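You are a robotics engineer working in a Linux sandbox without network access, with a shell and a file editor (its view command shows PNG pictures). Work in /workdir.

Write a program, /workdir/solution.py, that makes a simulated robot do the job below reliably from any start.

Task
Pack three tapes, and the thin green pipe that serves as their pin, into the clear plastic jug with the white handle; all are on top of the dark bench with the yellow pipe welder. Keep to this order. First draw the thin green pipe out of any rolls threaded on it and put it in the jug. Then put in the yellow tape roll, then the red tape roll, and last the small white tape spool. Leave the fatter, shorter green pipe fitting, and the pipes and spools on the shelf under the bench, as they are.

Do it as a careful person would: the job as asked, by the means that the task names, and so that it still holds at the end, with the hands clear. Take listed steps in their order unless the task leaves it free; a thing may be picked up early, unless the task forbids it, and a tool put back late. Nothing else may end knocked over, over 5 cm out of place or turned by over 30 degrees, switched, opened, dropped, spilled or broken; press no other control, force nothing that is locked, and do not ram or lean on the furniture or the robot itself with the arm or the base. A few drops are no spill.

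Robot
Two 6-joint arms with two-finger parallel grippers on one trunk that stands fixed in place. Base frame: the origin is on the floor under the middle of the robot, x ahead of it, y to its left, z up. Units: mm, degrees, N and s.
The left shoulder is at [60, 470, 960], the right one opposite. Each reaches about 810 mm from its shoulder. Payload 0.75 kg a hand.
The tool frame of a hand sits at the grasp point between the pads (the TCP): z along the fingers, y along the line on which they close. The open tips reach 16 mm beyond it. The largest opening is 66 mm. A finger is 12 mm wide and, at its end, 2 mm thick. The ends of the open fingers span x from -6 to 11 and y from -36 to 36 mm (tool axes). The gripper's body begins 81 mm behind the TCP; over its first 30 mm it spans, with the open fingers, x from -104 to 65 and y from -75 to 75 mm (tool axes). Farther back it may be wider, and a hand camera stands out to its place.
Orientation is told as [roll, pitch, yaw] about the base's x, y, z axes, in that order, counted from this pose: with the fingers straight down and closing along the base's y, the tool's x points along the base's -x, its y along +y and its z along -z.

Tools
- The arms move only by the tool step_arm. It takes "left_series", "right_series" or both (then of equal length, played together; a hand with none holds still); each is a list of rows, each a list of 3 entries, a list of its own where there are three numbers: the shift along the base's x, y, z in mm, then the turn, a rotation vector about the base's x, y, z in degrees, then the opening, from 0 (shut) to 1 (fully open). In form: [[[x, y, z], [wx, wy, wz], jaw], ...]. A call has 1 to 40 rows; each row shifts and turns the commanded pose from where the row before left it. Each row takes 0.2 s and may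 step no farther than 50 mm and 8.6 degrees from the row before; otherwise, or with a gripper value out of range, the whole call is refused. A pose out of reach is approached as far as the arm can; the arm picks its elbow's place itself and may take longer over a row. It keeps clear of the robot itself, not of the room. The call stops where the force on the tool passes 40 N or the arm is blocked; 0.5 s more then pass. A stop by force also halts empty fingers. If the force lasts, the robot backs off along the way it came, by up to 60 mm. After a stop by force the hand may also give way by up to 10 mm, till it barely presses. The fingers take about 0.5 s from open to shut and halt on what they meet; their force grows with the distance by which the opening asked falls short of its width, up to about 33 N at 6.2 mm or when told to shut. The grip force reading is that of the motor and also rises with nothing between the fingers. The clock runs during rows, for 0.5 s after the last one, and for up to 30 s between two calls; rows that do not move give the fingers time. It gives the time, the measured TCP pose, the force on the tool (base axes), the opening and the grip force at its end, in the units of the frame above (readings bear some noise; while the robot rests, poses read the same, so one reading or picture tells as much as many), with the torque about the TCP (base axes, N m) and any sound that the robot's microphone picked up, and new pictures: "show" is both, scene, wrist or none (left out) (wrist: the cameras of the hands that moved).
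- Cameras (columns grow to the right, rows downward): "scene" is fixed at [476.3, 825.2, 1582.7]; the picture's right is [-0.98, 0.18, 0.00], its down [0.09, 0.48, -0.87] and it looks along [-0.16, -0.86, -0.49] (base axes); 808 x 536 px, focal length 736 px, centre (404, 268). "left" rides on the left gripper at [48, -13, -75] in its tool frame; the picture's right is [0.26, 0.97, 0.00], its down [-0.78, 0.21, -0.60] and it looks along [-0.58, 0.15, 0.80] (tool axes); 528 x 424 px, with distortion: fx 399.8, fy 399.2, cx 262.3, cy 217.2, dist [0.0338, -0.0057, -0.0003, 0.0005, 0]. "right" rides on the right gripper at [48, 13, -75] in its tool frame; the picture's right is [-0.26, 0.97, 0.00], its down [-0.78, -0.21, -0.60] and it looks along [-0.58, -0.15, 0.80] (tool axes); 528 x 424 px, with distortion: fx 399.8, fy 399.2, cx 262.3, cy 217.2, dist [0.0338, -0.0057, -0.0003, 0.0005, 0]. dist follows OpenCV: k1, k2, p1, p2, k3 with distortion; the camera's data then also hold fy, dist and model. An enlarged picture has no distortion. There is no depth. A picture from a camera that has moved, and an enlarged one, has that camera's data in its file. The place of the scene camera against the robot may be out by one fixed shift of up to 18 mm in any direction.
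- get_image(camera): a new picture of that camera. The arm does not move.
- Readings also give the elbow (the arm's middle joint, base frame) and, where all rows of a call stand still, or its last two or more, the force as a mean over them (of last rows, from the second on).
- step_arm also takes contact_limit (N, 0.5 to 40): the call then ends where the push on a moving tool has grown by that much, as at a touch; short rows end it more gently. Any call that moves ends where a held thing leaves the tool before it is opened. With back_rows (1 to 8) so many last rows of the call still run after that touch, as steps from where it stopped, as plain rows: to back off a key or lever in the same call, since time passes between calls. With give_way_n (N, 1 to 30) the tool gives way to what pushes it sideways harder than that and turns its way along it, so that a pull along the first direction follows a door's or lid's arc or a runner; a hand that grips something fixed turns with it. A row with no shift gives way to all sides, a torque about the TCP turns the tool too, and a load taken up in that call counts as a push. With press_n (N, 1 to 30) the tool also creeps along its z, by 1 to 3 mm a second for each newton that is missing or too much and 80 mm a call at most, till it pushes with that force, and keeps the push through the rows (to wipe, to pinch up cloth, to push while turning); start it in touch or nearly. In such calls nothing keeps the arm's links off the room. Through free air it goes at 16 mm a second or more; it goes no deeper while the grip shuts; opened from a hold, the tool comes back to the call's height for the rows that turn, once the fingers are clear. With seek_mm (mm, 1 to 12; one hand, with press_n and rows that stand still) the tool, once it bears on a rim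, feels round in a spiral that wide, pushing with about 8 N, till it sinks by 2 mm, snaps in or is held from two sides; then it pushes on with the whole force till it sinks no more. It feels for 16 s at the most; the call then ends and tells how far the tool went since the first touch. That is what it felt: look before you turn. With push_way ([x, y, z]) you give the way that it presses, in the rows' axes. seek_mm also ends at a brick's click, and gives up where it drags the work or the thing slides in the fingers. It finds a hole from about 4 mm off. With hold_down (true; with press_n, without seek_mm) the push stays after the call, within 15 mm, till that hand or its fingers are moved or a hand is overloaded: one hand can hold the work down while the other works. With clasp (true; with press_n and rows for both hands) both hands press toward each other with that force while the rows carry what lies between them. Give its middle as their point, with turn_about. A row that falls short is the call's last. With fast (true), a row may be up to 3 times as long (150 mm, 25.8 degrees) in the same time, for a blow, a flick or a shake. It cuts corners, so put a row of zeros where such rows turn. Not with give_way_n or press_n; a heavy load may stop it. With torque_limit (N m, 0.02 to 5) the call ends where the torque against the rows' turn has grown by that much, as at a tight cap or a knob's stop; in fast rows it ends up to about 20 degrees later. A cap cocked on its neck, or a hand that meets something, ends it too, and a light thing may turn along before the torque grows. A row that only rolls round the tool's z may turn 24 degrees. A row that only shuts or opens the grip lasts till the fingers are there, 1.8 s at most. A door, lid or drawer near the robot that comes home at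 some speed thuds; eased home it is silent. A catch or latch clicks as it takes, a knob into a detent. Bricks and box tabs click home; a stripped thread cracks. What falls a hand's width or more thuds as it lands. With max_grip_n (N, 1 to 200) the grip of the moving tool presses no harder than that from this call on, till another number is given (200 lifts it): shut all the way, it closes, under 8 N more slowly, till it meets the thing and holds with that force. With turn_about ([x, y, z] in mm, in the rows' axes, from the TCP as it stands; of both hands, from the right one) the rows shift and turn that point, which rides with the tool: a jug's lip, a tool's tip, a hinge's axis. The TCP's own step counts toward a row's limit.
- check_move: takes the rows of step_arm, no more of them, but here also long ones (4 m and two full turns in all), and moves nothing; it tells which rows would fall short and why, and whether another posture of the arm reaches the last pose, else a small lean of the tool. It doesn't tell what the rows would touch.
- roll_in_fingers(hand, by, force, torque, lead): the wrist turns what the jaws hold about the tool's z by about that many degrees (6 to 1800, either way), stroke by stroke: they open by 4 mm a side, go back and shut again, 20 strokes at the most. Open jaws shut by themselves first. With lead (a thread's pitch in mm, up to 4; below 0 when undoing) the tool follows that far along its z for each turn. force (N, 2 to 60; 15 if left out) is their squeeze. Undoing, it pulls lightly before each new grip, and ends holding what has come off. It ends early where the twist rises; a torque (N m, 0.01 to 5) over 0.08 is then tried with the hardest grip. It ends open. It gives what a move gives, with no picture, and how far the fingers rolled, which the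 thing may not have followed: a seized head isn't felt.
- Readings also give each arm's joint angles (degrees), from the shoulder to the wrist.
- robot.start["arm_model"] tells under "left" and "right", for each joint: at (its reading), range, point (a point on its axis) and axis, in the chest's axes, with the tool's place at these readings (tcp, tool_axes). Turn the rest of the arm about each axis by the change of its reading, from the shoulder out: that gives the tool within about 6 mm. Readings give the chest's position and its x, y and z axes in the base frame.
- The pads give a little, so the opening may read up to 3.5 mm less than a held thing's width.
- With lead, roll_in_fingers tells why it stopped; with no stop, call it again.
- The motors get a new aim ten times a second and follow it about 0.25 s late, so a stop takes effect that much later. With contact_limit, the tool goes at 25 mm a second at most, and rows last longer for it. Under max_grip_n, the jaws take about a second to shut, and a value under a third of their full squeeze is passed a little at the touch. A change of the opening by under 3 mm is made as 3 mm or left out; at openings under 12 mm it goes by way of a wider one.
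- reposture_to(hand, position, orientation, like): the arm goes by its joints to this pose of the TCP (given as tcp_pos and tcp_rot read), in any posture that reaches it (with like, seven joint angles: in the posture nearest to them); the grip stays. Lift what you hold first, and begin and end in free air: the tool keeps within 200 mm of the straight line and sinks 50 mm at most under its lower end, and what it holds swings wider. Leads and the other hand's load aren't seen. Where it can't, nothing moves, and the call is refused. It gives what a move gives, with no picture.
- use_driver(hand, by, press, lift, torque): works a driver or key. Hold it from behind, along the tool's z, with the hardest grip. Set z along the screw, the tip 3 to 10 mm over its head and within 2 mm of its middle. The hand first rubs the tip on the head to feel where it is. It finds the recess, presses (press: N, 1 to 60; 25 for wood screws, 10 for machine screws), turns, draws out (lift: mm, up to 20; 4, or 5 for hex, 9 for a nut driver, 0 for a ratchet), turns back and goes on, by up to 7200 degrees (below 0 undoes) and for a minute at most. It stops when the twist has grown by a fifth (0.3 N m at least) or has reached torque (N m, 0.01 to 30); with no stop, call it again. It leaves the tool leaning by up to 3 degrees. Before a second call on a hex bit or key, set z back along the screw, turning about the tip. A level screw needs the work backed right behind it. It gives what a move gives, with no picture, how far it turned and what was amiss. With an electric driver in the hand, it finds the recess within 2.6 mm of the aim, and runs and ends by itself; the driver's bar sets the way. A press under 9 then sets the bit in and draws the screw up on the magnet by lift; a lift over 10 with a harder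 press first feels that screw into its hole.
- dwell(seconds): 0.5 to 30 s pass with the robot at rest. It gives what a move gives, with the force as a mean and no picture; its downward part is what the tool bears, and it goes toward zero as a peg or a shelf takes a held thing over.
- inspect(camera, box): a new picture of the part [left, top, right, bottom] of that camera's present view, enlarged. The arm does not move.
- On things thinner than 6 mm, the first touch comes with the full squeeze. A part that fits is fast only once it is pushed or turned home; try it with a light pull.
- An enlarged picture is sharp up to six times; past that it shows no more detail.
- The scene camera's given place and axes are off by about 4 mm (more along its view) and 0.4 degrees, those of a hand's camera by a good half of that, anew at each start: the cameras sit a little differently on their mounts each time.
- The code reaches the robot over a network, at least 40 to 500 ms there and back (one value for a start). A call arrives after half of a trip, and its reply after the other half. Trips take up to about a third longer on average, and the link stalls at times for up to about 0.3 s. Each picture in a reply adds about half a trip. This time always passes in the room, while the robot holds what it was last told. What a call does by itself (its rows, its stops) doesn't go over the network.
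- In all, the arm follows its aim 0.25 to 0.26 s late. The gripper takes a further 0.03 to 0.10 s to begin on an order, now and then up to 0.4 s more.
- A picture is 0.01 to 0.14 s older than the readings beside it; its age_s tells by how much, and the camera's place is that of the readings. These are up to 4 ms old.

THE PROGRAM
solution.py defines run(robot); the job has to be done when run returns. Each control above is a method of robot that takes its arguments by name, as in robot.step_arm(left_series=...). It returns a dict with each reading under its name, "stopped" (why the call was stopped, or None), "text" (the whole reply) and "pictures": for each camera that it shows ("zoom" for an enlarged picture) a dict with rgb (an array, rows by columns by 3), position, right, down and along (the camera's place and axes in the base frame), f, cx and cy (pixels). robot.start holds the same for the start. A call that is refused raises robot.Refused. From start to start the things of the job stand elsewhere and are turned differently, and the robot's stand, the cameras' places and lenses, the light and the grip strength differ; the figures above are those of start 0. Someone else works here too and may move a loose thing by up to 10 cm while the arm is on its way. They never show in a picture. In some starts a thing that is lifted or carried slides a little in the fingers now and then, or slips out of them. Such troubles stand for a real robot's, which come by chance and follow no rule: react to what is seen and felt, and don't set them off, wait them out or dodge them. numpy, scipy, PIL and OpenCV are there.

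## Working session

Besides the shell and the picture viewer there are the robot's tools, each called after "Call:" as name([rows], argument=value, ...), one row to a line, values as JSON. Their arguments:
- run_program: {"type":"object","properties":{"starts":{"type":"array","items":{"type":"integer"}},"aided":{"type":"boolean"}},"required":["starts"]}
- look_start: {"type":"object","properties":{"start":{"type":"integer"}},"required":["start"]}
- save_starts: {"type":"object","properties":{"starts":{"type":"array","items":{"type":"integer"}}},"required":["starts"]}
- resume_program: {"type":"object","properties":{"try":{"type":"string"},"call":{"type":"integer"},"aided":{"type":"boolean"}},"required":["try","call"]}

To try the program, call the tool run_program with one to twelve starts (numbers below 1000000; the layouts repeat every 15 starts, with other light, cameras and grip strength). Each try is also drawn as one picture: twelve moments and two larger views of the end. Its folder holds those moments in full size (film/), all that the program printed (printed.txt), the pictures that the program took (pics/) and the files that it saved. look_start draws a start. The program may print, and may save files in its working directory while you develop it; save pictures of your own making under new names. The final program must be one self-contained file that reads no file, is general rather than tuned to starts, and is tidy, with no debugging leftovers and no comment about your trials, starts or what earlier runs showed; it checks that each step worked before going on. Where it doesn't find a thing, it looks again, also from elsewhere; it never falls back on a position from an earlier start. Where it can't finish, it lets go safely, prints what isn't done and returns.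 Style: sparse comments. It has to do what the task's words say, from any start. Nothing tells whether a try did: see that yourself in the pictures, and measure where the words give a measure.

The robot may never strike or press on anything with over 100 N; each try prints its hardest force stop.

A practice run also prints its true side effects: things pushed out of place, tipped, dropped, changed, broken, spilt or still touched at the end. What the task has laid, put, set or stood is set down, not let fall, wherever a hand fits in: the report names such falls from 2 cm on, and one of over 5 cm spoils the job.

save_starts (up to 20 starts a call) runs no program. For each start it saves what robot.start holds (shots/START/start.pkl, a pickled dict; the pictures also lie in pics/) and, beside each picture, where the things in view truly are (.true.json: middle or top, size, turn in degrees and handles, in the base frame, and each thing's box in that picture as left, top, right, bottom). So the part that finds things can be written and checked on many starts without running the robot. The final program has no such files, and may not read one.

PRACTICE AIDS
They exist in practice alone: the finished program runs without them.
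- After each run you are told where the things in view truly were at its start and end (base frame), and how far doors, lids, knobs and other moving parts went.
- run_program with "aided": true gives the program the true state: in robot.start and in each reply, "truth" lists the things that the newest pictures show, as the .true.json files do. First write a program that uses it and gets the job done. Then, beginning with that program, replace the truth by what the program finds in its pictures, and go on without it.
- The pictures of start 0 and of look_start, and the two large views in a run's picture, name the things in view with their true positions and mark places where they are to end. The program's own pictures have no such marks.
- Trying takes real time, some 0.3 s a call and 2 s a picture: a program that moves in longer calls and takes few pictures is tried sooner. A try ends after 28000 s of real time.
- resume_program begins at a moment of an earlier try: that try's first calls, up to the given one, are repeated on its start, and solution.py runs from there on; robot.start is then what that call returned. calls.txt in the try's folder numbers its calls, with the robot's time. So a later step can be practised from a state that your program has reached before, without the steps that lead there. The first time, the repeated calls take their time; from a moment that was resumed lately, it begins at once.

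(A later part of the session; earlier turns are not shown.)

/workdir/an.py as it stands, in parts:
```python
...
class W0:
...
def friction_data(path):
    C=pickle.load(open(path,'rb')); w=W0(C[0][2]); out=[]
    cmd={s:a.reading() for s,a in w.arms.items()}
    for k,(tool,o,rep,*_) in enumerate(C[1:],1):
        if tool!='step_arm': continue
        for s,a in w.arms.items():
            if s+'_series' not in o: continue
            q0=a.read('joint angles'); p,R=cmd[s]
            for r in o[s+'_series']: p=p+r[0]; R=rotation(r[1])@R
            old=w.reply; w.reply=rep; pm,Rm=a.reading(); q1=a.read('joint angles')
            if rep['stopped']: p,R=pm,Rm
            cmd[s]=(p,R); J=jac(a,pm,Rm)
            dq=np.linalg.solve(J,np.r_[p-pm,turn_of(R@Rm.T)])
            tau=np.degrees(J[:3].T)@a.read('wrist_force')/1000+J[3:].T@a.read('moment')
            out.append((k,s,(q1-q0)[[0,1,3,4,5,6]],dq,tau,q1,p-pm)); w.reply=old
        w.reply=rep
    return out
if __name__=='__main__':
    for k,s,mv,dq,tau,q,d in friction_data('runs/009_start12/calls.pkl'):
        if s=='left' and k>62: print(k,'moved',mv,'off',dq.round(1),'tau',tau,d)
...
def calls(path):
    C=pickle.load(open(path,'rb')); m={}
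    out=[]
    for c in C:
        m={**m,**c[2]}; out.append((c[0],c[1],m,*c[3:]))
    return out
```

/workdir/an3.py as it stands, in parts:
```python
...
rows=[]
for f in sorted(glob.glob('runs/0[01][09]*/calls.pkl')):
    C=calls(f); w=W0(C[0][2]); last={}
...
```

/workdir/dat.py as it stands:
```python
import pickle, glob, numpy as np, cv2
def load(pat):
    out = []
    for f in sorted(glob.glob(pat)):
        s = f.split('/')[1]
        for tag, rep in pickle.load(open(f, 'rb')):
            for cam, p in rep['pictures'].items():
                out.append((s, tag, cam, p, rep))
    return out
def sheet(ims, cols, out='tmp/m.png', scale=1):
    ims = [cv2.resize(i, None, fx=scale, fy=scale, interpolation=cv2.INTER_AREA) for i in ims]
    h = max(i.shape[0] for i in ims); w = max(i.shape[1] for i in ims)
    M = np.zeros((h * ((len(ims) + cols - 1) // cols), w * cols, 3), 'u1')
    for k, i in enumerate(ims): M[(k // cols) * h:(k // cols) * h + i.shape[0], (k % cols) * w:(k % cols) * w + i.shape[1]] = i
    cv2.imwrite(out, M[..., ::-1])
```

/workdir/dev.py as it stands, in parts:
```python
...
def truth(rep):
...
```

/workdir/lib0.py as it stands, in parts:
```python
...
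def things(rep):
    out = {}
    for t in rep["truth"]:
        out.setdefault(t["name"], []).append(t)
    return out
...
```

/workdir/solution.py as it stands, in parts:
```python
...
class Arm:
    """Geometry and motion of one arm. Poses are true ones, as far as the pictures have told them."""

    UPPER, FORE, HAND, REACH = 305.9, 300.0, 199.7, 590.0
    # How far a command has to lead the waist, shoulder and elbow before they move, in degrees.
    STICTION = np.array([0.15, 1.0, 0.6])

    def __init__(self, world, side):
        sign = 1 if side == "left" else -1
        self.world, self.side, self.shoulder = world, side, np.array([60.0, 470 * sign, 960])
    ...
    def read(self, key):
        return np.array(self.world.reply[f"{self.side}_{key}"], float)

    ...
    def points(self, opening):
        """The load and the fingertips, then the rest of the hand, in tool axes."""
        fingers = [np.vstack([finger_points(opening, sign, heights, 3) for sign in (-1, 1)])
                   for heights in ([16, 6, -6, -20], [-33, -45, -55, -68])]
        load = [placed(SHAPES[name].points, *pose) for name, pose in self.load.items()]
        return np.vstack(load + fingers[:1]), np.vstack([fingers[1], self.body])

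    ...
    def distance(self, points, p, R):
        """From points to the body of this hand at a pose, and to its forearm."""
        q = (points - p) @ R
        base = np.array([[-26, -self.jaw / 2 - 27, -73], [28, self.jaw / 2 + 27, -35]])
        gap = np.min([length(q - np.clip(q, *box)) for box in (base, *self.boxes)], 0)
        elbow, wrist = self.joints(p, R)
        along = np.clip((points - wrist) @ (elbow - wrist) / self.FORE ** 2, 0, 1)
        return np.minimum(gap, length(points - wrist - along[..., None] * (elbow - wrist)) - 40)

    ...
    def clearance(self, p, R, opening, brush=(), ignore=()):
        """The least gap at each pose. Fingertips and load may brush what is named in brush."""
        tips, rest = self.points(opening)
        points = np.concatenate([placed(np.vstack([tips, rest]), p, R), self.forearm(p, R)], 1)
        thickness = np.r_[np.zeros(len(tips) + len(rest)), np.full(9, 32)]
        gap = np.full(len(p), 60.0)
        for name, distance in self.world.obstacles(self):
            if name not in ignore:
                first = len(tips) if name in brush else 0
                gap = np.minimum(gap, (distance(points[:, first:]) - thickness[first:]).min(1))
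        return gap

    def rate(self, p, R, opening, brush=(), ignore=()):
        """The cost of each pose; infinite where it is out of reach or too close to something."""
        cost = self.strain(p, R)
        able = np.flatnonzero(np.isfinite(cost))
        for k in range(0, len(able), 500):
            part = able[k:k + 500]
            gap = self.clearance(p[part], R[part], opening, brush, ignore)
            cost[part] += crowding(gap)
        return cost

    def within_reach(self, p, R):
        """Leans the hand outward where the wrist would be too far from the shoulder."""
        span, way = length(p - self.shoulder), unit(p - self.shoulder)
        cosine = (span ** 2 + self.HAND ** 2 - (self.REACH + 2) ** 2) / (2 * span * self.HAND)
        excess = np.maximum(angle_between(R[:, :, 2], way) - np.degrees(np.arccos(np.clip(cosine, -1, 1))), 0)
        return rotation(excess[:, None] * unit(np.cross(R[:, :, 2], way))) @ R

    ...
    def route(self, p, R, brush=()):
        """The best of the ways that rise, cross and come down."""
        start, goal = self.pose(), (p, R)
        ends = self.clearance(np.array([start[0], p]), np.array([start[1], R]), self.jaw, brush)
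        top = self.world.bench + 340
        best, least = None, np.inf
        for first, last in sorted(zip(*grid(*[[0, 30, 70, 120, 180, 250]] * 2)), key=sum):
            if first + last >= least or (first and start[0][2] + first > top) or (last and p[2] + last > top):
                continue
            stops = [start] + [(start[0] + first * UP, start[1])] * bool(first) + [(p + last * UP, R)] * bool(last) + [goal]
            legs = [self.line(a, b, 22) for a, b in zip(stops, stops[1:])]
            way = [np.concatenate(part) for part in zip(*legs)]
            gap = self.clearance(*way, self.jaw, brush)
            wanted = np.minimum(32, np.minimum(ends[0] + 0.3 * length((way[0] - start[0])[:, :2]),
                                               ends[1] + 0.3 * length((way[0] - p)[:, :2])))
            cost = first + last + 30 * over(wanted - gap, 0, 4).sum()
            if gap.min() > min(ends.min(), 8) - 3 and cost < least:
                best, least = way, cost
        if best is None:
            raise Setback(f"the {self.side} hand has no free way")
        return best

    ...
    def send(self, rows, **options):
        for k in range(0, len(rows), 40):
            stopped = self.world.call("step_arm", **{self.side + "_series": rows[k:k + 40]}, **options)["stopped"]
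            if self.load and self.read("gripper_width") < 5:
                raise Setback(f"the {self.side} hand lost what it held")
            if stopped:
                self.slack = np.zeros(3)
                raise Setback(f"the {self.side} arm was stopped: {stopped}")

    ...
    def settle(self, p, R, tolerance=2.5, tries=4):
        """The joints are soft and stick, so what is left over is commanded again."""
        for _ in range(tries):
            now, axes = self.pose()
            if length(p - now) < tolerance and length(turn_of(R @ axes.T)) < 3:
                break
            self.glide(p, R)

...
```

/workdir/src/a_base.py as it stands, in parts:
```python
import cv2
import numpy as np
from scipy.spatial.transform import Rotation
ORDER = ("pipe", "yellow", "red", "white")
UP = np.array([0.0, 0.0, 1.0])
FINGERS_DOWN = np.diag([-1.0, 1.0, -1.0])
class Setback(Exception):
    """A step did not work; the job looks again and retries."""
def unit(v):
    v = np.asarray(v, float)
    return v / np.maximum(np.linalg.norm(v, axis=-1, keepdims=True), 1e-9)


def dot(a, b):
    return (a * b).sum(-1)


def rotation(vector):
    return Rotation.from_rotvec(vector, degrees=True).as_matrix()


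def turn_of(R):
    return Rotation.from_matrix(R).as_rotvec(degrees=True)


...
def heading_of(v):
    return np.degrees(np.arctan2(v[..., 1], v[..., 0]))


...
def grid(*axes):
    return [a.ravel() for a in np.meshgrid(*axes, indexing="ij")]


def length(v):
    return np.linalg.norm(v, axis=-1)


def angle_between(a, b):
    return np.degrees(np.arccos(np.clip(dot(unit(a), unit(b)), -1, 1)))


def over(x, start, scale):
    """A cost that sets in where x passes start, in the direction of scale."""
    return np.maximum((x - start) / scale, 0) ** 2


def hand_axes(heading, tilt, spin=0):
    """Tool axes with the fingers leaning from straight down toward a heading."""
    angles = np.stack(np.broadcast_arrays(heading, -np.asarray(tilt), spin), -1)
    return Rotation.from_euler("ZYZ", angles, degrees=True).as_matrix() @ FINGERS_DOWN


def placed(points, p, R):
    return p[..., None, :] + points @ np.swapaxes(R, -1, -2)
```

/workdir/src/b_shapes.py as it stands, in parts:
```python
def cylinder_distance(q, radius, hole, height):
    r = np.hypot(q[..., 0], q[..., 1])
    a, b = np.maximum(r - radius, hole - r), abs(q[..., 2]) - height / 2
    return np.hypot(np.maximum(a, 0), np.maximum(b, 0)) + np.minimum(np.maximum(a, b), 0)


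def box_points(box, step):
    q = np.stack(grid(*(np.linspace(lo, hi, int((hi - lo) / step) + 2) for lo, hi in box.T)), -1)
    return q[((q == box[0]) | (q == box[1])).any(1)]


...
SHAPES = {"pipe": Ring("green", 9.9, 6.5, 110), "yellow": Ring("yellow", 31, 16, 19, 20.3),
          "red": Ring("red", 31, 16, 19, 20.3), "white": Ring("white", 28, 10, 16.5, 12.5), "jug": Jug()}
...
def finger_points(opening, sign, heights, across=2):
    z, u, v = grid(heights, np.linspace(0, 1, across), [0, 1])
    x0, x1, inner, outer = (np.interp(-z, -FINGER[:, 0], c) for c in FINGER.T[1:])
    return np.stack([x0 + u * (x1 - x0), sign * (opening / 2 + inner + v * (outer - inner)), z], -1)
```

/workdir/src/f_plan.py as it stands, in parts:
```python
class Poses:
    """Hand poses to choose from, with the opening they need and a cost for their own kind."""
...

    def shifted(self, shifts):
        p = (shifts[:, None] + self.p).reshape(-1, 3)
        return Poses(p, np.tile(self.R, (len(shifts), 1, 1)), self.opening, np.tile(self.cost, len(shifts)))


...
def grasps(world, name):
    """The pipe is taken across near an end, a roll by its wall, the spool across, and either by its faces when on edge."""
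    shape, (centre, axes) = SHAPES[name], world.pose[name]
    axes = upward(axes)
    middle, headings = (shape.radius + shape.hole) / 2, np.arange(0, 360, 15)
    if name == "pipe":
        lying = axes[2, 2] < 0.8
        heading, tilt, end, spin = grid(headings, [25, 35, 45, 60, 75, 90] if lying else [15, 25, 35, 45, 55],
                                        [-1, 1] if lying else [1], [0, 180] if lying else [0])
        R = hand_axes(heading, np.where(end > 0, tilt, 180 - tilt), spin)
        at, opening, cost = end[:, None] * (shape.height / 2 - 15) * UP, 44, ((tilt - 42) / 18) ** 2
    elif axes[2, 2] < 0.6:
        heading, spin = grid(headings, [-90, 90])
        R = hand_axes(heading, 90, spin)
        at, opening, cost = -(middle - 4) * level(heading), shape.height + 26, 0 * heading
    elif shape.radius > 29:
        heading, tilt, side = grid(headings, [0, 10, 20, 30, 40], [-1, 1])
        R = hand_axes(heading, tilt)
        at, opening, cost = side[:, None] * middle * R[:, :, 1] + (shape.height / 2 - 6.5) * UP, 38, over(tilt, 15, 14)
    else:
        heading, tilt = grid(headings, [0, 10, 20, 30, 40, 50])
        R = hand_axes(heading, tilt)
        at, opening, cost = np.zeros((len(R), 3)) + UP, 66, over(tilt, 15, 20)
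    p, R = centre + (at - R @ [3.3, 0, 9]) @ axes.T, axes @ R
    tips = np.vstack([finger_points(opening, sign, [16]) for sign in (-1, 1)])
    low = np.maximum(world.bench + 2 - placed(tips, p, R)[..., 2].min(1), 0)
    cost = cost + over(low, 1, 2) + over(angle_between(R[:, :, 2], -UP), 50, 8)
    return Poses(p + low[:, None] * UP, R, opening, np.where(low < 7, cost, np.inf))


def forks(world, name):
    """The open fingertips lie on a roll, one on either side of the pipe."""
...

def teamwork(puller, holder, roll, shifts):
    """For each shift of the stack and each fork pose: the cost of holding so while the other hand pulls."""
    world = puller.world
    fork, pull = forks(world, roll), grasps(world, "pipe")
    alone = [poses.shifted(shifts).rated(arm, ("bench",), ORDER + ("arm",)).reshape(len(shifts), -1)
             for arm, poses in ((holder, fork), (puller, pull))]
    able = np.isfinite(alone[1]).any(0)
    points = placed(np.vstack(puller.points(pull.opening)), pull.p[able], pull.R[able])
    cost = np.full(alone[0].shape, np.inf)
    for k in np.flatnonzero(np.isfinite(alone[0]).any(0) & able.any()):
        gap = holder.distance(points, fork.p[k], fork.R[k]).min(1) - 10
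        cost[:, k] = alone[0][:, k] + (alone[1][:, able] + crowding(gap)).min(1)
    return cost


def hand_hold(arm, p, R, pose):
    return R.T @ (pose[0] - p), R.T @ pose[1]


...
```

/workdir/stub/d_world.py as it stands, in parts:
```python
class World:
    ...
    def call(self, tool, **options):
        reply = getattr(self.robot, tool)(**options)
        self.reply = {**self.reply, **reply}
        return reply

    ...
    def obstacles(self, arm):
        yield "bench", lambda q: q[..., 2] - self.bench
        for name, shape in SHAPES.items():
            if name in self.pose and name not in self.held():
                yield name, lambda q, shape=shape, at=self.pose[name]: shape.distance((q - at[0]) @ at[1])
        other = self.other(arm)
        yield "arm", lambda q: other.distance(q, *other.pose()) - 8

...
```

```bash
cd /workdir; python3 - <<'E'
from an import *
C=calls('runs/009_start12/calls.pkl')
for k in (24,26,27,29,36,61,63,64): print(k,C[k][2]['right_joint angles'],C[k][2]['time_s'])
print(C[26][2]['text'][:900])
import re,collections
cnt=collections.Counter()
for f in sorted(glob.glob('runs/0[01][09]*/calls.pkl')):
    C=calls(f)
    for k,c in enumerate(C):
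        if c[0]=='step_arm':
            for l in c[2]['text'].split('\n'):
                if not re.match(r'(time_s|left_|right_|chest)',l): cnt[re.sub(r'-?[\d.]+','#',l)[:260]]+=1
for l,n in cnt.most_common(20): print(n,l)
E
```

```text
24 [52.1, -6.1, 0.0, 92.4, 0.2, 78.0, 0.0] 33.6
26 [56.2, -1.1, 0.0, 123.4, -87.2, 8.8, 92.0] 36.5
27 [57.2, 9.3, 0.0, 125.2, -150.6, 22.0, 157.2] 38.2
29 [55.9, 15.5, 0.0, 117.9, -151.8, 21.0, 157.7] 40.1
36 [55.4, 19.9, 0.0, 117.4, -159.6, 27.4, 166.3] 46.8
61 [57.3, 4.2, 0.0, 125.5, -144.2, 19.7, 150.7] 75.2
63 [61.8, 6.3, 0.0, 74.5, -0.2, 71.7, 0.8] 78.2
64 [61.8, 7.8, 0.0, 73.5, 0.3, 73.0, -0.2] 79.2
time_s: 36.5
left_tcp_pos: [279.3, 280.7, 1109.7]
left_tcp_rot: [-0.1, -16.0, -41.0]
left_wrist_force: [0.1, 0.3, -0.5]
left_moment: [0.02, 0.06, 0.03]
left_gripper_width: 66.0
left_grasp_force: 0.1
left_joint angles: [40.7, -23.0, 0.0, 104.9, 0.2, 82.1, -0.4]
left_elbow: [12.9, 511.0, 1259.0]
right_tcp_pos: [349.0, -93.7, 994.3]
right_tcp_rot: [-1.1, -57.8, 47.1]
right_wrist_force: [0.0, 0.7, 2.9]
right_moment: [-0.09, -0.11, -0.36]
right_gripper_width: 43.9
right_grasp_force: 0.1
right_joint angles: [56.2, -1.1, 0.0, 123.4, -87.2, 8.8, 92.0]
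right_elbow: [89.9, -424.9, 1261.1]
right hand out of reach, approached as far as the arm can: row 8 (row 8: the arm can't take that pose from this posture; short by 16.0 mm and 5.0 degrees)
right joints allow a turn about the tool's z of: [80.0, -270.0]
chest position: [0.2, 0.1, 960.0]
chest axes: [[1.0, 0.0, 0.0], [0.0, 1.0, 0.0], [0.0, 0.0, 1.0
398 right joints allow a turn about the tool's z of: [#, #]
257 left joints allow a turn about the tool's z of: [#, #]
219 stops so far: #, the hardest at # N
10 stopped in row # (right hand): the force on the tool passed its limit at # N (the readings are from after the stop); the commanded pose is now the measured one
2 left hand out of reach, approached as far as the arm can: row # (row #: joint # at its end (# is at the shoulder); short by # mm and # degrees)
1 right hand out of reach, approached as far as the arm can: row # (row #: the arm can't take that pose from this posture; short by # mm and # degrees)
1 stopped in row # (right hand): the force on the tool passed its limit at # N (the readings are from after the stop) (hand on the other arm); the commanded pose is now the measured one
1 stopped in row # (right hand): the held thing left the tool; the commanded pose is now the measured one
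```

```bash
cd /workdir; mkdir -p old; cp -r src old/src_010; cat > src/e_arm.py <<'E'
def crowding(gap):
    return np.where(gap > 4, over(gap, 28, -10), np.inf)


class Arm:
    """Geometry and motion of one arm. Poses are true ones, as far as the pictures have told them."""

    UPPER, FORE, HAND, REACH = 305.9, 300.0, 199.7, 592.0
    # The lead in degrees that a command needs before each joint moves, and its stiffness in N mm a degree.
    STICTION, STIFFNESS = np.array([0.15, 1.0, 0.6, 0, 0, 0]), 5000.0

    def __init__(self, world, side):
        sign = 1 if side == "left" else -1
        self.world, self.side, self.shoulder = world, side, np.array([60.0, 470 * sign, 960])
        self.boxes = np.sort(HAND * [1, -sign, 1], axis=1)
        self.body = np.vstack([box_points(box, step) for box, step in zip(self.boxes, (15, 15, 24, 28, 36))])
        self.jaw, self.load, self.slack = self.read("gripper_width"), {}, np.zeros(6)

    def read(self, key):
        return np.array(self.world.reply[f"{self.side}_{key}"], float)

    def reading(self):
        return self.read("tcp_pos"), Rotation.from_euler("xyz", self.read("tcp_rot"), degrees=True).as_matrix() @ FINGERS_DOWN

    def corrected(self, p, R):
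        shift, turn = self.world.pose[self.side]
        return p + shift, turn @ R

    def pose(self):
        return self.corrected(*self.reading())

    def angles(self, p, R):
        """Waist, shoulder, elbow, forearm roll, wrist bend and hand roll for poses."""
        shift, turn = self.world.pose[self.side]
        R = turn.T @ R
        wrist = p - shift - self.HAND * R[..., 2] - self.shoulder
        elbow = np.arccos(np.clip((dot(wrist, wrist) - self.UPPER ** 2 - self.FORE ** 2) / (2 * self.UPPER * self.FORE), -1, 1))
        lean = angle_between(wrist, UP) - np.degrees(np.arctan2(np.sin(elbow), self.UPPER / self.FORE + np.cos(elbow)))
        waist, elbow = heading_of(wrist), np.degrees(elbow)
        M = np.swapaxes(euler(waist, lean + elbow, 0), -1, -2) @ R
        return np.stack([waist, lean, elbow, heading_of(M[..., 2]), angle_between(M[..., 2], UP), heading_of(M[..., 2, :] * [-1, 1, 1])], -1)

    def chain(self, q):
        """The elbow, the wrist, and the pose that would be read at joint angles."""
        waist, lean, bend, *hand = np.moveaxis(q, -1, 0)
        elbow = self.shoulder + self.UPPER * euler(waist, lean, 0)[..., 2]
        fore = euler(waist, lean + bend, 0)
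        wrist, R = elbow + self.FORE * fore[..., 2], fore @ euler(*hand)
        return elbow, wrist, wrist + self.HAND * R[..., 2], R

    def points(self, opening):
        """The load and the fingertips, then the rest of the hand, in tool axes."""
        fingers = [np.vstack([finger_points(opening, sign, heights, 3) for sign in (-1, 1)])
                   for heights in ([16, 6, -6, -20], [-33, -45, -55, -68])]
        load = [placed(SHAPES[name].points, *pose) for name, pose in self.load.items()]
        return np.vstack(load + fingers[:1]), np.vstack([fingers[1], self.body])

    def distance(self, points, p, R):
        """From points to the body of this hand at a pose, and to its forearm."""
        q = (points - p) @ R
        base = np.array([[-26, -self.jaw / 2 - 27, -73], [28, self.jaw / 2 + 27, -35]])
        gap = np.min([length(q - np.clip(q, *box)) for box in (base, *self.boxes)], 0)
        elbow, wrist = self.chain(self.angles(p, R))[:2]
        along = np.clip((points - wrist) @ (elbow - wrist) / self.FORE ** 2, 0, 1)
        return np.minimum(gap, length(points - wrist - along[..., None] * (elbow - wrist)) - 40)

    def strain(self, p, R):
        """Grows toward the ends of the joints and toward a straight elbow or wrist."""
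        q = self.angles(p, R)
        lean, elbow, roll, bend, twist = q[:, 1], q[:, 2], abs(q[:, 3]), q[:, 4], abs(q[:, 5])
        cost = over(elbow, 52, -20) + over(lean, 56, 8) + over(bend, 28, -10) + over(bend, 105, 10) + (roll ** 2 + twist ** 2) / 100 ** 2
        able = (elbow > 25) & (elbow < 140) & (lean < 65) & (bend > 13) & (bend < 121) & (roll < 155) & (twist < 155)
        return np.where(able, cost, np.inf)

    def clearance(self, p, R, opening, brush=(), ignore=()):
        """The least gap at each pose. Fingertips and load may brush what is named in brush."""
        tips, rest = self.points(opening)
        elbow, wrist = self.chain(self.angles(p, R))[:2]
        forearm = wrist[:, None] + np.linspace(0, 1, 9)[:, None] * (elbow - wrist)[:, None]
        points = np.concatenate([placed(np.vstack([tips, rest]), p, R), forearm], 1)
        thickness = np.r_[np.zeros(len(tips) + len(rest)), np.full(9, 32)]
        gap = np.full(len(p), 60.0)
        for name, distance in self.world.obstacles(self):
            if name not in ignore:
                first = len(tips) if name in brush else 0
                gap = np.minimum(gap, (distance(points[:, first:]) - thickness[first:]).min(1))
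        return gap

    def rate(self, p, R, opening, brush=(), ignore=()):
        """The cost of each pose; infinite where it is out of reach or too close to something."""
        cost = self.strain(p, R)
        able = np.flatnonzero(np.isfinite(cost))
        for k in range(0, len(able), 200):
            part = able[k:k + 200]
            cost[part] += crowding(self.clearance(p[part], R[part], opening, brush, ignore))
        return cost

    def within_reach(self, p, R):
        """Leans the hand outward where the wrist would be too far from the shoulder."""
        span, way = length(p - self.shoulder), unit(p - self.shoulder)
        cosine = (span ** 2 + self.HAND ** 2 - self.REACH ** 2) / (2 * span * self.HAND)
        excess = np.maximum(angle_between(R[..., 2], way) - np.degrees(np.arccos(np.clip(cosine, -1, 1))), 0)
        return rotation(excess[..., None] * unit(np.cross(R[..., 2], way))) @ R

    def line(self, start, end, stride):
        """Joint angles along a straight line of the TCP."""
        (p0, R0), (p1, R1) = start, end
        turn = turn_of(R1 @ R0.T)
        s = np.linspace(0, 1, int(max(length(p1 - p0) / stride, length(turn) / 5)) + 2)[1:, None]
        p = p0 + s * (p1 - p0)
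        return self.angles(p, self.within_reach(p, rotation(s * turn) @ R0))

    def sweep(self, a, b, brush):
        """An even move of the joints, with its gaps and a cost that grows with length and closeness."""
        steps = np.hypot(length(np.diff(self.chain(np.linspace(a, b, 9))[2], axis=0)).sum() / 22, abs(b - a).max() / 9)
        q = np.linspace(a, b, int(steps) + 2)[1:]
        gap = self.clearance(*self.corrected(*self.chain(q)[2:]), self.jaw, brush)
        return q, gap, steps * (1 + over(gap, 50, -7).mean())

    def route(self, p, R, brush=()):
        """The best of the ways that leave the start, cross and come in to the goal."""
        ends, sides = (self.pose(), (p, R)), []
        least_gap = min(10, *(self.clearance(at[None], axes[None], self.jaw, brush)[0] for at, axes in ends)) - 3
        for order, (at, axes) in zip((1, -1), ends):
            up, back = grid([0, 40, 90, 150, 210], [0, 60, 130])
            stops = at + up[:, None] * UP + back[:, None] * unit((axes[:, 0] - axes[:, 2]) * [1, 1, 0])
            leaning = self.within_reach(stops, np.tile(axes, (len(stops), 1, 1)))
            able = (self.strain(stops, leaning) < 9) & (stops[:, 2] < self.world.bench + 360)
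            able[0] = True
            q = self.angles(stops[able], leaning[able])
            sides.append([(stop, self.sweep(*[q[0], stop][::order], brush)) for stop in q])
        best, least = None, np.inf
        for (a, first), (b, last) in sorted(itertools.product(*sides), key=lambda pair: pair[0][1][2] + pair[1][1][2]):
            if first[2] + last[2] + abs(b - a).max() / 9 < least:
                legs = [first, self.sweep(a, b, brush), last]
                cost = sum(leg[2] for leg in legs)
                if cost < least and min(leg[1].min() for leg in legs) > least_gap:
                    best, least = [leg for leg in legs if leg[2] > 0.1], cost
        if best is None:
            raise Setback(f"the {self.side} hand has no free way")
        return [np.concatenate([leg[k] for leg in best]) for k in (0, 1)] if best else ([], [])

    def rows(self, q):
        """Rows from the present joint angles through others, with a lead where a joint turns round."""
        q = np.vstack([self.angles(*self.pose()), q])
        slack, anchor = [self.slack], q[0]
        for now in q[1:]:
            moved = abs(now - anchor) > 0.15
            slack.append(np.where(moved, np.sign(now - anchor) * self.STICTION, slack[-1]))
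            anchor = np.where(moved, now, anchor)
        self.slack = slack[-1]
        p, R = self.chain(q + slack)[2:]
        return [row for step in zip(np.diff(p, axis=0), turn_of(R[1:] @ R[:-1].transpose(0, 2, 1))) for row in self.split(*step)]

    def split(self, shift=(0, 0, 0), turn=(0, 0, 0), count=1):
        count = max(count, int(max(length(shift) / 45, length(turn) / 8)) + 1)
        return [[[float(v) / count for v in shift], [float(v) / count for v in turn], float(np.clip(self.jaw / 66, 0, 1))]] * count

    def push(self, force, anchor):
        """The shift and turn of the command that add a force and take back some of the drift from an anchor."""
        now, axes = self.pose()
        p, R = self.chain(self.angles(now, axes) + np.eye(7, 6, -1) / 10)[2:]
        levers, hinges = 10 * (p[1:] - p[0]), 10 * turn_of(R[1:] @ R[0].T)
        lead = np.degrees(levers @ force) / self.STIFFNESS
        if force.any():
            slack = np.where(abs(lead) * self.STIFFNESS > 100 * length(force), np.sign(lead) * self.STICTION, self.slack)
            lead, self.slack = lead + slack - self.slack, slack
        return np.array([lead @ levers + 0.6 * (anchor[0] - now) * [1, 1, 0], lead @ hinges + 0.4 * turn_of(anchor[1] @ axes.T)])

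    def send(self, rows):
        for k in range(0, len(rows), 40):
            stopped = self.world.call("step_arm", **{self.side + "_series": rows[k:k + 40]})["stopped"]
            if stopped:
                self.slack = np.zeros(6)
            if self.load and self.read("gripper_width") < 5:
                raise Setback(f"the {self.side} hand lost what it held")
            if stopped:
                raise Setback(f"the {self.side} arm was stopped: {stopped}")

    def glide(self, p, R, stride=10):
        self.send(self.rows(self.line(self.pose(), (p, R), stride)))

    def settle(self, p, R, tolerance=2.5, tries=4):
        """The joints are soft and stick, so what is left over is commanded again."""
        for _ in range(tries):
            now, axes = self.pose()
            if length(p - now) < tolerance and length(turn_of(R @ axes.T)) < 3:
                break
            self.glide(p, R)

    def travel(self, p, R, brush=()):
        """Goes in long calls through free air, and in short ones that correct each other close to things."""
        way, gap = self.route(p, R, brush)
        done, last = 0, self.angles(*self.pose())
        while done < len(way):
            count = 1
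            while done + count < len(way) and count < (gap[done:done + count + 1].min() / 17) ** 2.5:
                count += 1
            part = way[done:done + count]
            self.send(self.rows(part + np.linspace(1, 0, count + 1)[1:, None] * (self.angles(*self.pose()) - last)))
            done, last = done + count, part[-1]
        self.settle(p, R, 6, 2)

    def rise(self, height):
        p, R = self.pose()
        self.glide(p + height * UP, R)

    def grip(self, opening):
        self.jaw = opening
        self.send(self.split(count=2))
E
python3 - <<'E'
s=open('/workdir/src/a_base.py').read()
s=s.replace("import cv2\n","import itertools\n\nimport cv2\n")
a=s.index('def hand_axes'); b=s.index('def placed')
s=s[:a]+'''def euler(*angles):
    return Rotation.from_euler("ZYZ", np.stack(np.broadcast_arrays(*angles), -1), degrees=True).as_matrix()


def hand_axes(heading, tilt, spin=0):
    """Tool axes with the fingers leaning from straight down toward a heading."""
    return euler(heading, -np.asarray(tilt), spin) @ FINGERS_DOWN


'''+s[b:]
open('/workdir/src/a_base.py','w').write(s)
E
python3 - <<'E'
from an import *
C=calls('runs/009_start12/calls.pkl')
for k in (0,24,26,27,36,61):
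    w=W0(C[k][2]); a=w.arms['right']; q=a.angles(*a.pose()); print(q, a.read('joint angles'), a.chain(q)[2]-a.pose()[0], a.chain(q)[0]-a.read('elbow'), abs(a.chain(q)[3]-a.pose()[1]).max())
E
grep -o '"name": "[^"]*"' shots/*/pics/*.true.json | cut -d: -f3 | sort | uniq -c; grep -h -o '{"name": "pipe welder[^}]*}' shots/0/pics/*.true.json shots/1/pics/*true.json
```

```text
[ 48.9  12.6  49.8   0.  118.   48.8] [ 48.8   1.4   0.   61.    0.1 118.1  48.8] [-0. -0.  0.] [0.1 0.4 0.6] 4.440892098500626e-16
[52.1  5.1 81.2  0.3 77.9  0. ] [52.1 -6.1  0.  92.4  0.2 78.   0. ] [ 0. -0.  0.] [-0.3 -0.6 -0.4] 2.220446049250313e-16
[ 56.1  10.1 112.2 -88.1   8.7  93. ] [ 56.2  -1.1   0.  123.4 -87.2   8.8  92. ] [ 0.  0. -0.] [ 0.1 -0.5  0. ] 2.220446049250313e-16
[  57.2   20.5  114.  -150.6   22.2  157.3] [  57.2    9.3    0.   125.2 -150.6   22.   157.2] [ 0. -0.  0.] [-0.2  0.3  0.5] 4.440892098500626e-16
[  55.4   31.2  106.2 -159.6   27.5  166.4] [  55.4   19.9    0.   117.4 -159.6   27.4  166.3] [-0.  0.  0.] [-0.3  0.5 -0.1] 4.440892098500626e-16
[  57.3   15.4  114.3 -144.5   19.7  150.9] [  57.3    4.2    0.   125.5 -144.2   19.7  150.7] [0. 0. 0.] [-0.1  0.5 -0. ] 2.220446049250313e-16
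      3  "cold clips drawer"
     12  "hose seals drawer"
    120  "insulating tape"
     60  "pipe socket fitting"
      6  "pipe welder switch"
     12  "pipe welder"
     60  "plastic jug"
     24  "plumbing rag"
     60  "short water pipe"
      3  "spare elbows drawer"
     60  "thread tape"
      6  "tile wedges drawer"
{"name": "pipe welder", "centre": [558.0, -50.0, 906.0], "size": [300.0, 120.0, 92.0], "yaw": -90.0, "tilt": 0, "foot_top_z": [860.0, 952.0]}
{"name": "pipe welder", "centre": [558.0, -50.0, 906.0], "size": [300.0, 120.0, 92.0], "yaw": -90.0, "tilt": 0, "foot_top_z": [860.0, 952.0], "box": [336, 166, 463, 276]}
{"name": "pipe welder", "centre": [558.0, -50.0, 906.0], "size": [300.0, 120.0, 92.0], "yaw": -90.0, "tilt": 0, "foot_top_z": [860.0, 952.0], "box": [135, 301, 236, 482]}
```

```bash
cd /workdir; python3 - <<'E'
s=open('src/e_arm.py').read()
s=s.replace("over(lean, 56, 8)","over(lean, 66, 8)").replace("(lean < 65)","(lean < 75)")
open('src/e_arm.py','w').write(s)
s=open('src/f_plan.py').read()
s=s.replace("else [15, 25, 35, 45, 55],","else [15, 25, 35, 45, 55, 65],")
s=s.replace("(tilt - 42) / 18","(tilt - 42) / 24").replace("over(angle_between(R[:, :, 2], -UP), 50, 8)","over(angle_between(R[:, :, 2], -UP), 50, 12)")
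a=s.index('def teamwork'); b=s.index('def hand_hold')
s=s[:a]+'''def teamwork(puller, holder, roll, shifts):
    """The cost of each fork pose together with each grasp of the pipe, for each shift of the stack."""
    world = puller.world
    fork, pull = forks(world, roll), grasps(world, "pipe")
    holding = fork.rated_at(shifts, holder)
    pulling = pull.rated_at(shifts, puller) + pull.rated_at(shifts + 50 * UP, puller) / 2
    pulling += over(length(world.pose["pipe"][0] + shifts - puller.shoulder), 600, 80)[:, None]
    able = np.flatnonzero(np.isfinite(pulling).any(0))
    points = placed(np.vstack(puller.points(pull.opening)), pull.p[able], pull.R[able])
    together = np.full((len(fork.p), len(pull.p)), np.inf)
    for k in np.flatnonzero(np.isfinite(holding).any(0) & (len(able) > 0)):
        gap = np.min([holder.distance(points + lift * UP, fork.p[k], fork.R[k], 44).min(1) for lift in (0, 45, 90)], 0)
        together[k, able] = crowding(gap - 8)
    return holding[:, :, None] + pulling[:, None] + together


'''+s[b:]
s=s.replace('''    def shifted(self, shifts):
        p = (shifts[:, None] + self.p).reshape(-1, 3)
        return Poses(p, np.tile(self.R, (len(shifts), 1, 1)), self.opening, np.tile(self.cost, len(shifts)))
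''','''    def rated_at(self, shifts, arm):
        """The costs if the thing stood elsewhere and the other arm were out of the way."""
        p, R = (shifts[:, None] + self.p).reshape(-1, 3), np.tile(self.R, (len(shifts), 1, 1))
        return self.cost + arm.rate(p, R, self.opening, ("bench",), ORDER + ("arm",)).reshape(len(shifts), -1)
''')
open('src/f_plan.py','w').write(s)
s=open('src/e_arm.py').read()
s=s.replace('''    def distance(self, points, p, R):
        """From points to the body of this hand at a pose, and to its forearm."""
        q = (points - p) @ R
        base = np.array([[-26, -self.jaw / 2 - 27, -73], [28, self.jaw / 2 + 27, -35]])
        gap = np.min([length(q - np.clip(q, *box)) for box in (base, *self.boxes)], 0)
        elbow, wrist = self.chain(self.angles(p, R))[:2]
        along = np.clip((points - wrist) @ (elbow - wrist) / self.FORE ** 2, 0, 1)
        return np.minimum(gap, length(points - wrist - along[..., None] * (elbow - wrist)) - 40)
''','''    def distance(self, points, p, R, opening):
        """From points to the body of this hand at a pose."""
        q = (points - p) @ R
        base = np.array([[-26, -opening / 2 - 27, -73], [28, opening / 2 + 27, -35]])
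        return np.min([length(q - np.clip(q, *box)) for box in (base, *self.boxes)], 0)

    def whole_distance(self, points):
        pose = self.pose()
        elbow, wrist = self.chain(self.angles(*pose))[:2]
        along = np.clip((points - wrist) @ (elbow - wrist) / self.FORE ** 2, 0, 1)
        return np.minimum(self.distance(points, *pose, self.jaw), length(points - wrist - along[..., None] * (elbow - wrist)) - 40)
''')
open('src/e_arm.py','w').write(s)
E
cat > tp.py <<'E'
import glob,pickle,json,time,sys
for _f in sorted(glob.glob('/workdir/src/[a-f]_*.py')):
    if '/d_' not in _f: exec(compile(open(_f).read(), _f, 'exec'))
from dev import truth
np.set_printoptions(precision=0,suppress=True)
class W:
    def __init__(s,n):
        s.reply=pickle.load(open(f'shots/{n}/start.pkl','rb'))
        s.pose=truth({'truth':json.load(open(f'shots/{n}/pics/000_scene.true.json'))['things']})
        for k in('left','right'): s.pose[k]=(np.zeros(3),np.eye(3))
        s.bench=860; s.arms={k:Arm(s,k) for k in('left','right')}; s.P=s.pose['pipe'][0].copy()
    def obstacles(s,arm):
        yield 'bench', lambda q:q[...,2]-s.bench
        for n in SHAPES:
            if n in s.pose: yield n, lambda q,n=n:SHAPES[n].distance((q-s.pose[n][0])@s.pose[n][1])
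        yield 'fitting', lambda q:cylinder_distance(q-s.P-[50,-160,-10],22,-22,90)
def ang(R,a=None,p=None):
    z=R[:,2]; return (round(float(heading_of(z if z[2]>-.999 else -R[:,0]))),round(float(angle_between(z,-UP))))
if __name__=='__main__':
  for n in map(int,sys.argv[1:]):
    w=W(n); t0=time.time()
    P=w.pose['pipe'][0]; J=w.pose['jug'][0]
    spots=np.stack(grid(P[0]+np.array([-40,-20,0]),np.arange(P[1]-60,P[1]+390,20),[P[2]]),-1)
    spots=spots[SHAPES['jug'].distance((spots-J)@w.pose['jug'][1])>55]
    sh=np.vstack([[0,0,0],spots-P]); print('layout',n,P[:2],J[:2].round())
    for a,b in(('left','right'),('right','left')):
        A,B=w.arms[a],w.arms[b]
        c=teamwork(A,B,'yellow',sh); tot=c.min((1,2)); F,G=forks(w,'yellow'),grasps(w,'pipe')
        for tag,m in(('here',np.arange(len(sh))==0),('y',(sh[:,1]+P[1]<J[1])&(sh[:,0]==0)),('xy',sh[:,1]+P[1]<J[1]),('over',sh[:,1]+P[1]>J[1])):
            if not m.any(): continue
            k=np.where(m,tot+length(sh)/200,1e9).argmin()
            if np.isfinite(tot[k]) and m[k] and tot[k]<25:
                i,j=np.unravel_index(c[k].argmin(),c[k].shape)
                print('  pull',a[0],tag,sh[k,:2],'%.1f'%tot[k],'fork',ang(F.R[i]),B.angles(F.p[i]+sh[k],F.R[i])[2:],'pull',ang(G.R[j]),A.angles(G.p[j]+sh[k],G.R[j])[2:])
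    print('   t',round(time.time()-t0,1))
E
(python3 tp.py 0 1 2 3 4 5 6 > tmp/a.txt &  python3 tp.py 7 8 9 10 11 12 13 14 > tmp/b.txt; wait); cat tmp/a.txt tmp/b.txt
```

```text
layout 0 [ 438. -190.] [448.  76.]
  pull l here [0. 0.] 15.6 fork (135, 74) [  54.   61.  109. -124.] pull (-60, 65) [34.  1. 16. -1.]
  pull l y [ 0. 80.] 7.6 fork (135, 74) [  42.   67.  105. -115.] pull (-30, 55) [ 45.  47.  40. -61.]
  pull l xy [-40.  80.] 3.9 fork (135, 74) [  58.   66.  100. -122.] pull (-45, 45) [ 49.  21.  39. -30.]
  pull l over [-40. 380.] 7.7 fork (30, 74) [ 32. -81.  42.  93.] pull (-150, 45) [ 59. -36. 104. 126.]
  pull r here [0. 0.] 5.7 fork (-45, 66) [ 33.  54.  23. -61.] pull (135, 35) [  59.   32.   93. -114.]
  pull r y [ 0. 20.] 5.5 fork (-45, 66) [ 43.  65.  19. -72.] pull (135, 35) [  55.   33.   93. -112.]
  pull r xy [-40.   0.] 5.2 fork (-45, 66) [ 42.  67.  24. -75.] pull (135, 35) [  71.   33.   88. -115.]
   t 7.2
layout 1 [ 388. -140.] [367. 124.]
  pull l here [0. 0.] 6.3 fork (135, 74) [  66.   64.  101. -127.] pull (-45, 55) [ 52.  39.  29. -48.]
  pull l y [ 0. 80.] 2.9 fork (135, 74) [  53.   69.   97. -118.] pull (-45, 35) [ 55.  13.  47. -22.]
  pull l xy [ 0. 80.] 2.9 fork (135, 74) [  53.   69.   97. -118.] pull (-45, 35) [ 55.  13.  47. -22.]
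  pull r here [0. 0.] 5.4 fork (-30, 66) [ 53.  78.  39. -95.] pull (150, 35) [  56.   31.   97. -119.]
  pull r y [0. 0.] 5.4 fork (-30, 66) [ 53.  78.  39. -95.] pull (150, 35) [  56.   31.   97. -119.]
  pull r xy [0. 0.] 5.4 fork (-30, 66) [ 53.  78.  39. -95.] pull (150, 35) [  56.   31.   97. -119.]
   t 6.1
layout 2 [ 438. -140.] [457.  44.]
  pull l here [0. 0.] 9.6 fork (135, 74) [  47.   65.  106. -119.] pull (-45, 55) [ 41.  29.  30. -35.]
  pull l y [ 0. 20.] 8.7 fork (135, 74) [  44.   66.  105. -117.] pull (-30, 55) [ 41.  45.  42. -59.]
  pull l xy [-40.  40.] 4.8 fork (142, 74) [  46.   65.  107. -119.] pull (-30, 45) [ 45.  34.  49. -52.]
  pull l over [-40. 360.] 9.7 fork (53, 66) [ 30. -44.  20.  49.] pull (-120, 35) [ 83. -35.  79. 109.]
  pull r here [0. 0.] 6.1 fork (-38, 74) [  56.  105.   28. -116.] pull (135, 35) [  50.   33.   93. -108.]
  pull r y [  0. -40.] 5.4 fork (-45, 66) [ 38.  60.  21. -66.] pull (135, 35) [  57.   32.   93. -113.]
  pull r xy [-40. -40.] 5.2 fork (-45, 66) [ 47.  72.  22. -80.] pull (135, 35) [  69.   33.   88. -114.]
   t 7.0
layout 3 [ 438. -140.] [404.  58.]
  pull l here [0. 0.] 7.9 fork (135, 74) [  47.   65.  106. -119.] pull (-45, 55) [ 41.  29.  30. -35.]
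  pull l y [0. 0.] 7.9 fork (135, 74) [  47.   65.  106. -119.] pull (-45, 55) [ 41.  29.  30. -35.]
  pull l xy [-40.  20.] 6.3 fork (142, 74) [  50.   63.  108. -121.] pull (-30, 55) [ 48.  50.  42. -67.]
  pull r here [0. 0.] 6.4 fork (-30, 74) [  50.   94.   37. -107.] pull (135, 35) [  50.   33.   93. -108.]
  pull r y [  0. -40.] 5.4 fork (-45, 66) [ 38.  60.  21. -66.] pull (135, 35) [  57.   32.   93. -113.]
  pull r xy [-40. -40.] 5.2 fork (-45, 66) [ 47.  72.  22. -80.] pull (135, 35) [  69.   33.   88. -114.]
   t 6.1
layout 4 [ 439. -190.] [439. -77.]
  pull l over [-40. 340.] 5.2 fork (30, 66) [ 47. -75.  39.  91.] pull (-150, 35) [ 54. -30.  98. 120.]
  pull r xy [-40.   0.] 10.8 fork (-30, 74) [ 31.  81.  42. -93.] pull (150, 45) [  58.   36.  104. -126.]
  pull r over [-40. 300.] 4.2 fork (-135, 74) [ 58. -66. 100. 122.] pull (45, 45) [ 49. -21.  39.  30.]
   t 5.6
layout 5 [ 488. -140.] [439.  30.]
  pull l xy [-40.   0.] 18.8 fork (142, 66) [  31.   58.  113. -114.] pull (-30, 65) [ 40.  63.  37. -75.]
  pull r here [0. 0.] 15.6 fork (-22, 74) [ 30.  80.  42. -92.] pull (120, 45) [  45.   44.   90. -101.]
  pull r y [  0. -40.] 8.8 fork (-45, 74) [ 32.  80.  15. -84.] pull (120, 35) [  50.   35.   89. -102.]
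  pull r xy [-40. -40.] 5.7 fork (-45, 66) [ 36.  56.  21. -62.] pull (135, 35) [  54.   32.   94. -113.]
   t 5.9
layout 6 [ 338. -140.] [353.  17.]
  pull l here [0. 0.] 9.3 fork (150, 74) [  66.   58.  108. -131.] pull (-30, 55) [ 48.  53.  48. -72.]
  pull l y [ 0. 20.] 9.2 fork (150, 74) [  62.   60.  108. -128.] pull (-15, 55) [ 39.  55.  63. -81.]
  pull l xy [-40.  20.] 4.5 fork (150, 74) [  74.   60.  103. -133.] pull (-30, 45) [ 50.  40.  54. -65.]
  pull l over [-20. 360.] 5.6 fork (45, 66) [ 39. -68.  32.  79.] pull (-135, 35) [ 94. -33.  81. 119.]
  pull r here [0. 0.] 5.6 fork (-15, 74) [  43.   81.   63. -104.] pull (165, 35) [  62.   27.  100. -128.]
  pull r y [  0. -60.] 5.1 fork (-45, 66) [ 47.  74.  28. -85.] pull (135, 35) [  87.   34.   82. -116.]
  pull r xy [  0. -60.] 5.1 fork (-45, 66) [ 47.  74.  28. -85.] pull (135, 35) [  87.   34.   82. -116.]
  pull r over [-40. 360.] 8.8 fork (-105, 74) [121. -78.  79. 147.] pull (75, 55) [ 38.   9.  28. -11.]
   t 8.5
layout 7 [ 488. -140.] [474. 140.]
  pull l here [0. 0.] 16.0 fork (128, 58) [  37.   55.   99. -109.] pull (-45, 65) [ 41.  42.  18. -46.]
  pull l y [ 0. 80.] 5.2 fork (112, 66) [  47.   68.   80. -106.] pull (-60, 45) [ 46. -13.  38.  18.]
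  pull l xy [-40. 100.] 3.4 fork (120, 66) [  48.   67.   84. -108.] pull (-60, 35) [49. -7. 48. 12.]
  pull r here [0. 0.] 6.5 fork (-60, 58) [ 36. -15.  22.  18.] pull (120, 45) [  45.   44.   90. -101.]
  pull r y [  0. -20.] 6.1 fork (-68, 66) [ 34. -50.  19.  55.] pull (105, 35) [ 59.  36.  76. -90.]
  pull r xy [-40. -20.] 4.4 fork (-75, 66) [ 43. -68.  22.  76.] pull (105, 35) [ 71.  37.  71. -91.]
   t 3.3
layout 8 [ 388. -140.] [372.  37.]
  pull l here [0. 0.] 8.7 fork (135, 74) [  66.   64.  101. -127.] pull (-60, 45) [42.  2. 39. -3.]
  pull l y [0. 0.] 8.7 fork (135, 74) [  66.   64.  101. -127.] pull (-60, 45) [42.  2. 39. -3.]
  pull l xy [-40.   0.] 6.0 fork (150, 74) [  62.   58.  109. -130.] pull (-30, 55) [ 46.  52.  47. -71.]
  pull l over [-40. 340.] 6.8 fork (30, 74) [ 33. -82.  47.  95.] pull (-150, 35) [ 77. -29.  92. 126.]
  pull r here [0. 0.] 5.8 fork (-22, 74) [  49.   88.   50. -106.] pull (150, 35) [  56.   31.   97. -119.]
  pull r y [  0. -40.] 5.2 fork (-45, 66) [ 48.  74.  23. -83.] pull (135, 35) [  72.   33.   87. -114.]
  pull r xy [  0. -40.] 5.2 fork (-45, 66) [ 48.  74.  23. -83.] pull (135, 35) [  72.   33.   87. -114.]
   t 8.1
layout 9 [ 388. -140.] [365.  95.]
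  pull l here [0. 0.] 6.3 fork (135, 74) [  66.   64.  101. -127.] pull (-45, 55) [ 52.  39.  29. -48.]
  pull l y [ 0. 40.] 3.7 fork (135, 74) [  60.   67.   99. -123.] pull (-45, 45) [ 55.  23.  37. -32.]
  pull l xy [-20.  60.] 3.4 fork (120, 66) [  80.   69.   77. -122.] pull (-60, 35) [54.  1. 46. -1.]
  pull r here [0. 0.] 5.4 fork (-30, 66) [ 53.  78.  39. -95.] pull (150, 35) [  56.   31.   97. -119.]
  pull r y [0. 0.] 5.4 fork (-30, 66) [ 53.  78.  39. -95.] pull (150, 35) [  56.   31.   97. -119.]
  pull r xy [0. 0.] 5.4 fork (-30, 66) [ 53.  78.  39. -95.] pull (150, 35) [  56.   31.   97. -119.]
   t 6.6
layout 10 [ 338. -140.] [321. 174.]
  pull l here [0. 0.] 5.1 fork (135, 74) [  81.   64.   96. -132.] pull (-45, 45) [ 47.  27.  43. -40.]
  pull l y [ 0. 60.] 3.1 fork (135, 74) [  72.   69.   93. -127.] pull (-45, 35) [ 57.  17.  48. -30.]
  pull l xy [ 0. 60.] 3.1 fork (135, 74) [  72.   69.   93. -127.] pull (-45, 35) [ 57.  17.  48. -30.]
  pull r here [0. 0.] 5.5 fork (-30, 66) [  58.   80.   43. -100.] pull (150, 35) [  70.   31.   90. -119.]
  pull r y [  0. -60.] 4.7 fork (-90, 66) [ 46. -73.  29.  85.] pull (90, 35) [107.  40.  52. -83.]
  pull r xy [-20. -60.] 4.0 fork (-90, 66) [ 51. -77.  26.  88.] pull (90, 35) [111.  40.  51. -82.]
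   t 7.7
layout 11 [ 388. -190.] [400. 117.]
  pull l here [0. 0.] 12.1 fork (135, 74) [  71.   60.  103. -131.] pull (-45, 65) [ 40.  57.  27. -65.]
  pull l y [  0. 120.] 3.2 fork (135, 74) [  55.   68.   97. -119.] pull (-45, 35) [ 52.  13.  49. -22.]
  pull l xy [-20. 120.] 3.0 fork (135, 74) [  62.   69.   95. -122.] pull (-45, 35) [ 55.  14.  48. -25.]
  pull r here [0. 0.] 5.1 fork (-45, 66) [ 44.  69.  24. -78.] pull (135, 35) [  73.   33.   87. -115.]
  pull r y [0. 0.] 5.1 fork (-45, 66) [ 44.  69.  24. -78.] pull (135, 35) [  73.   33.   87. -115.]
  pull r xy [-40. -20.] 4.1 fork (-90, 66) [ 39. -68.  30.  78.] pull (90, 35) [106.  40.  54. -85.]
   t 4.5
layout 12 [ 439. -140.] [405. 170.]
  pull l here [0. 0.] 7.4 fork (135, 74) [  47.   65.  106. -119.] pull (-45, 55) [ 41.  28.  30. -35.]
  pull l y [  0. 120.] 2.8 fork (120, 74) [  48.   75.   84. -111.] pull (-60, 35) [58. -8. 45. 13.]
  pull l xy [-20. 120.] 2.8 fork (120, 74) [  55.   76.   82. -115.] pull (-60, 35) [62. -6. 43. 11.]
  pull r here [0. 0.] 5.5 fork (-75, 58) [ 46. -47.  26.  56.] pull (105, 45) [ 75.  48.  69. -98.]
  pull r y [  0. -40.] 4.7 fork (-75, 66) [ 38. -60.  22.  67.] pull (105, 35) [ 76.  37.  71. -94.]
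  pull r xy [  0. -40.] 4.7 fork (-75, 66) [ 38. -60.  22.  67.] pull (105, 35) [ 76.  37.  71. -94.]
   t 4.4
layout 13 [ 489. -140.] [457. -33.]
  pull l over [-40. 320.] 5.5 fork (45, 66) [ 36. -56.  21.  62.] pull (-135, 35) [ 53. -32.  95. 113.]
  pull r over [-40. 280.] 13.1 fork (-135, 74) [ 42. -65. 108. 117.] pull (30, 65) [ 40. -63.  37.  75.]
   t 5.2
layout 14 [ 488. -140.] [464.  28.]
  pull l xy [-40.   0.] 15.3 fork (142, 66) [  31.   58.  113. -114.] pull (-30, 65) [ 40.  63.  37. -75.]
  pull l over [-40. 320.] 13.1 fork (30, 74) [ 26. -78.  38.  88.] pull (-135, 35) [ 54. -32.  94. 113.]
  pull r here [0. 0.] 12.6 fork (-22, 74) [ 30.  80.  42. -92.] pull (120, 45) [  45.   44.   90. -101.]
  pull r y [  0. -40.] 8.9 fork (-45, 74) [ 32.  80.  15. -84.] pull (120, 35) [  50.   35.   89. -102.]
  pull r xy [-40. -40.] 5.6 fork (-45, 66) [ 36.  56.  21. -62.] pull (135, 35) [  54.   32.   94. -113.]
   t 5.6
```

```bash
cd /workdir; cat > tmp/g.py <<'E'
exec(open('tp.py').read().split("if __name__")[0])
w=W(12); A,B=w.arms['right'],w.arms['left']
P=w.pose['pipe'][0]; top=w.pose['yellow'][0]+[0,0,9.5]
for ft in (58,66,74,80):
  for pt in (15,25,35,45,55):
    out=[]
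    for d in range(75,196,15):
        Rf=hand_axes(-60,ft); pf=top-Rf@[9,0,13]
        Rp=hand_axes(-60+d,pt); pp=P+40*UP-Rp@[3.3,0,9]
        pts=placed(np.vstack(A.points(44)),pp,Rp)
        out.append(min(B.distance(pts+l*UP,pf,Rf,44).min() for l in (0,45,90)))
    print(ft,pt,np.array(out))
E
python3 tmp/g.py
```

```text
58 15 [0. 0. 0. 0. 0. 0. 0. 0. 0.]
58 25 [0. 0. 0. 0. 0. 0. 0. 0. 0.]
58 35 [ 0.  0.  0.  0.  2.  6. 12. 16. 12.]
58 45 [ 0.  0.  0.  0.  2.  7. 12. 19. 12.]
58 55 [ 0.  0.  0.  0.  3.  8. 13. 18. 13.]
66 15 [0. 0. 0. 0. 1. 0. 0. 0. 0.]
66 25 [ 0.  0.  0.  3.  6. 11. 14. 16. 14.]
66 35 [ 0.  0.  2.  3.  6. 11. 17. 24. 17.]
66 45 [ 0.  0.  0.  4.  7. 12. 18. 23. 18.]
66 55 [ 0.  0.  0.  4.  8. 13. 17. 23. 17.]
74 15 [ 0.  0.  0.  8. 11. 14. 14. 14. 14.]
74 25 [ 0.  0.  7.  8. 12. 17. 23. 30. 23.]
74 35 [ 0.  3.  7.  9. 13. 18. 23. 29. 23.]
74 45 [ 0.  3.  8. 10. 14. 18. 22. 28. 22.]
74 55 [ 0.  0.  7. 11. 14. 17. 22. 28. 22.]
80 15 [ 0.  7.  9. 13. 16. 21. 26. 27. 26.]
80 25 [ 0.  7. 13. 14. 17. 22. 28. 33. 28.]
80 35 [ 1.  9. 13. 15. 18. 22. 27. 33. 27.]
80 45 [ 3.  7. 13. 16. 18. 21. 26. 32. 26.]
80 55 [ 3.  4. 12. 16. 18. 21. 26. 32. 26.]
```

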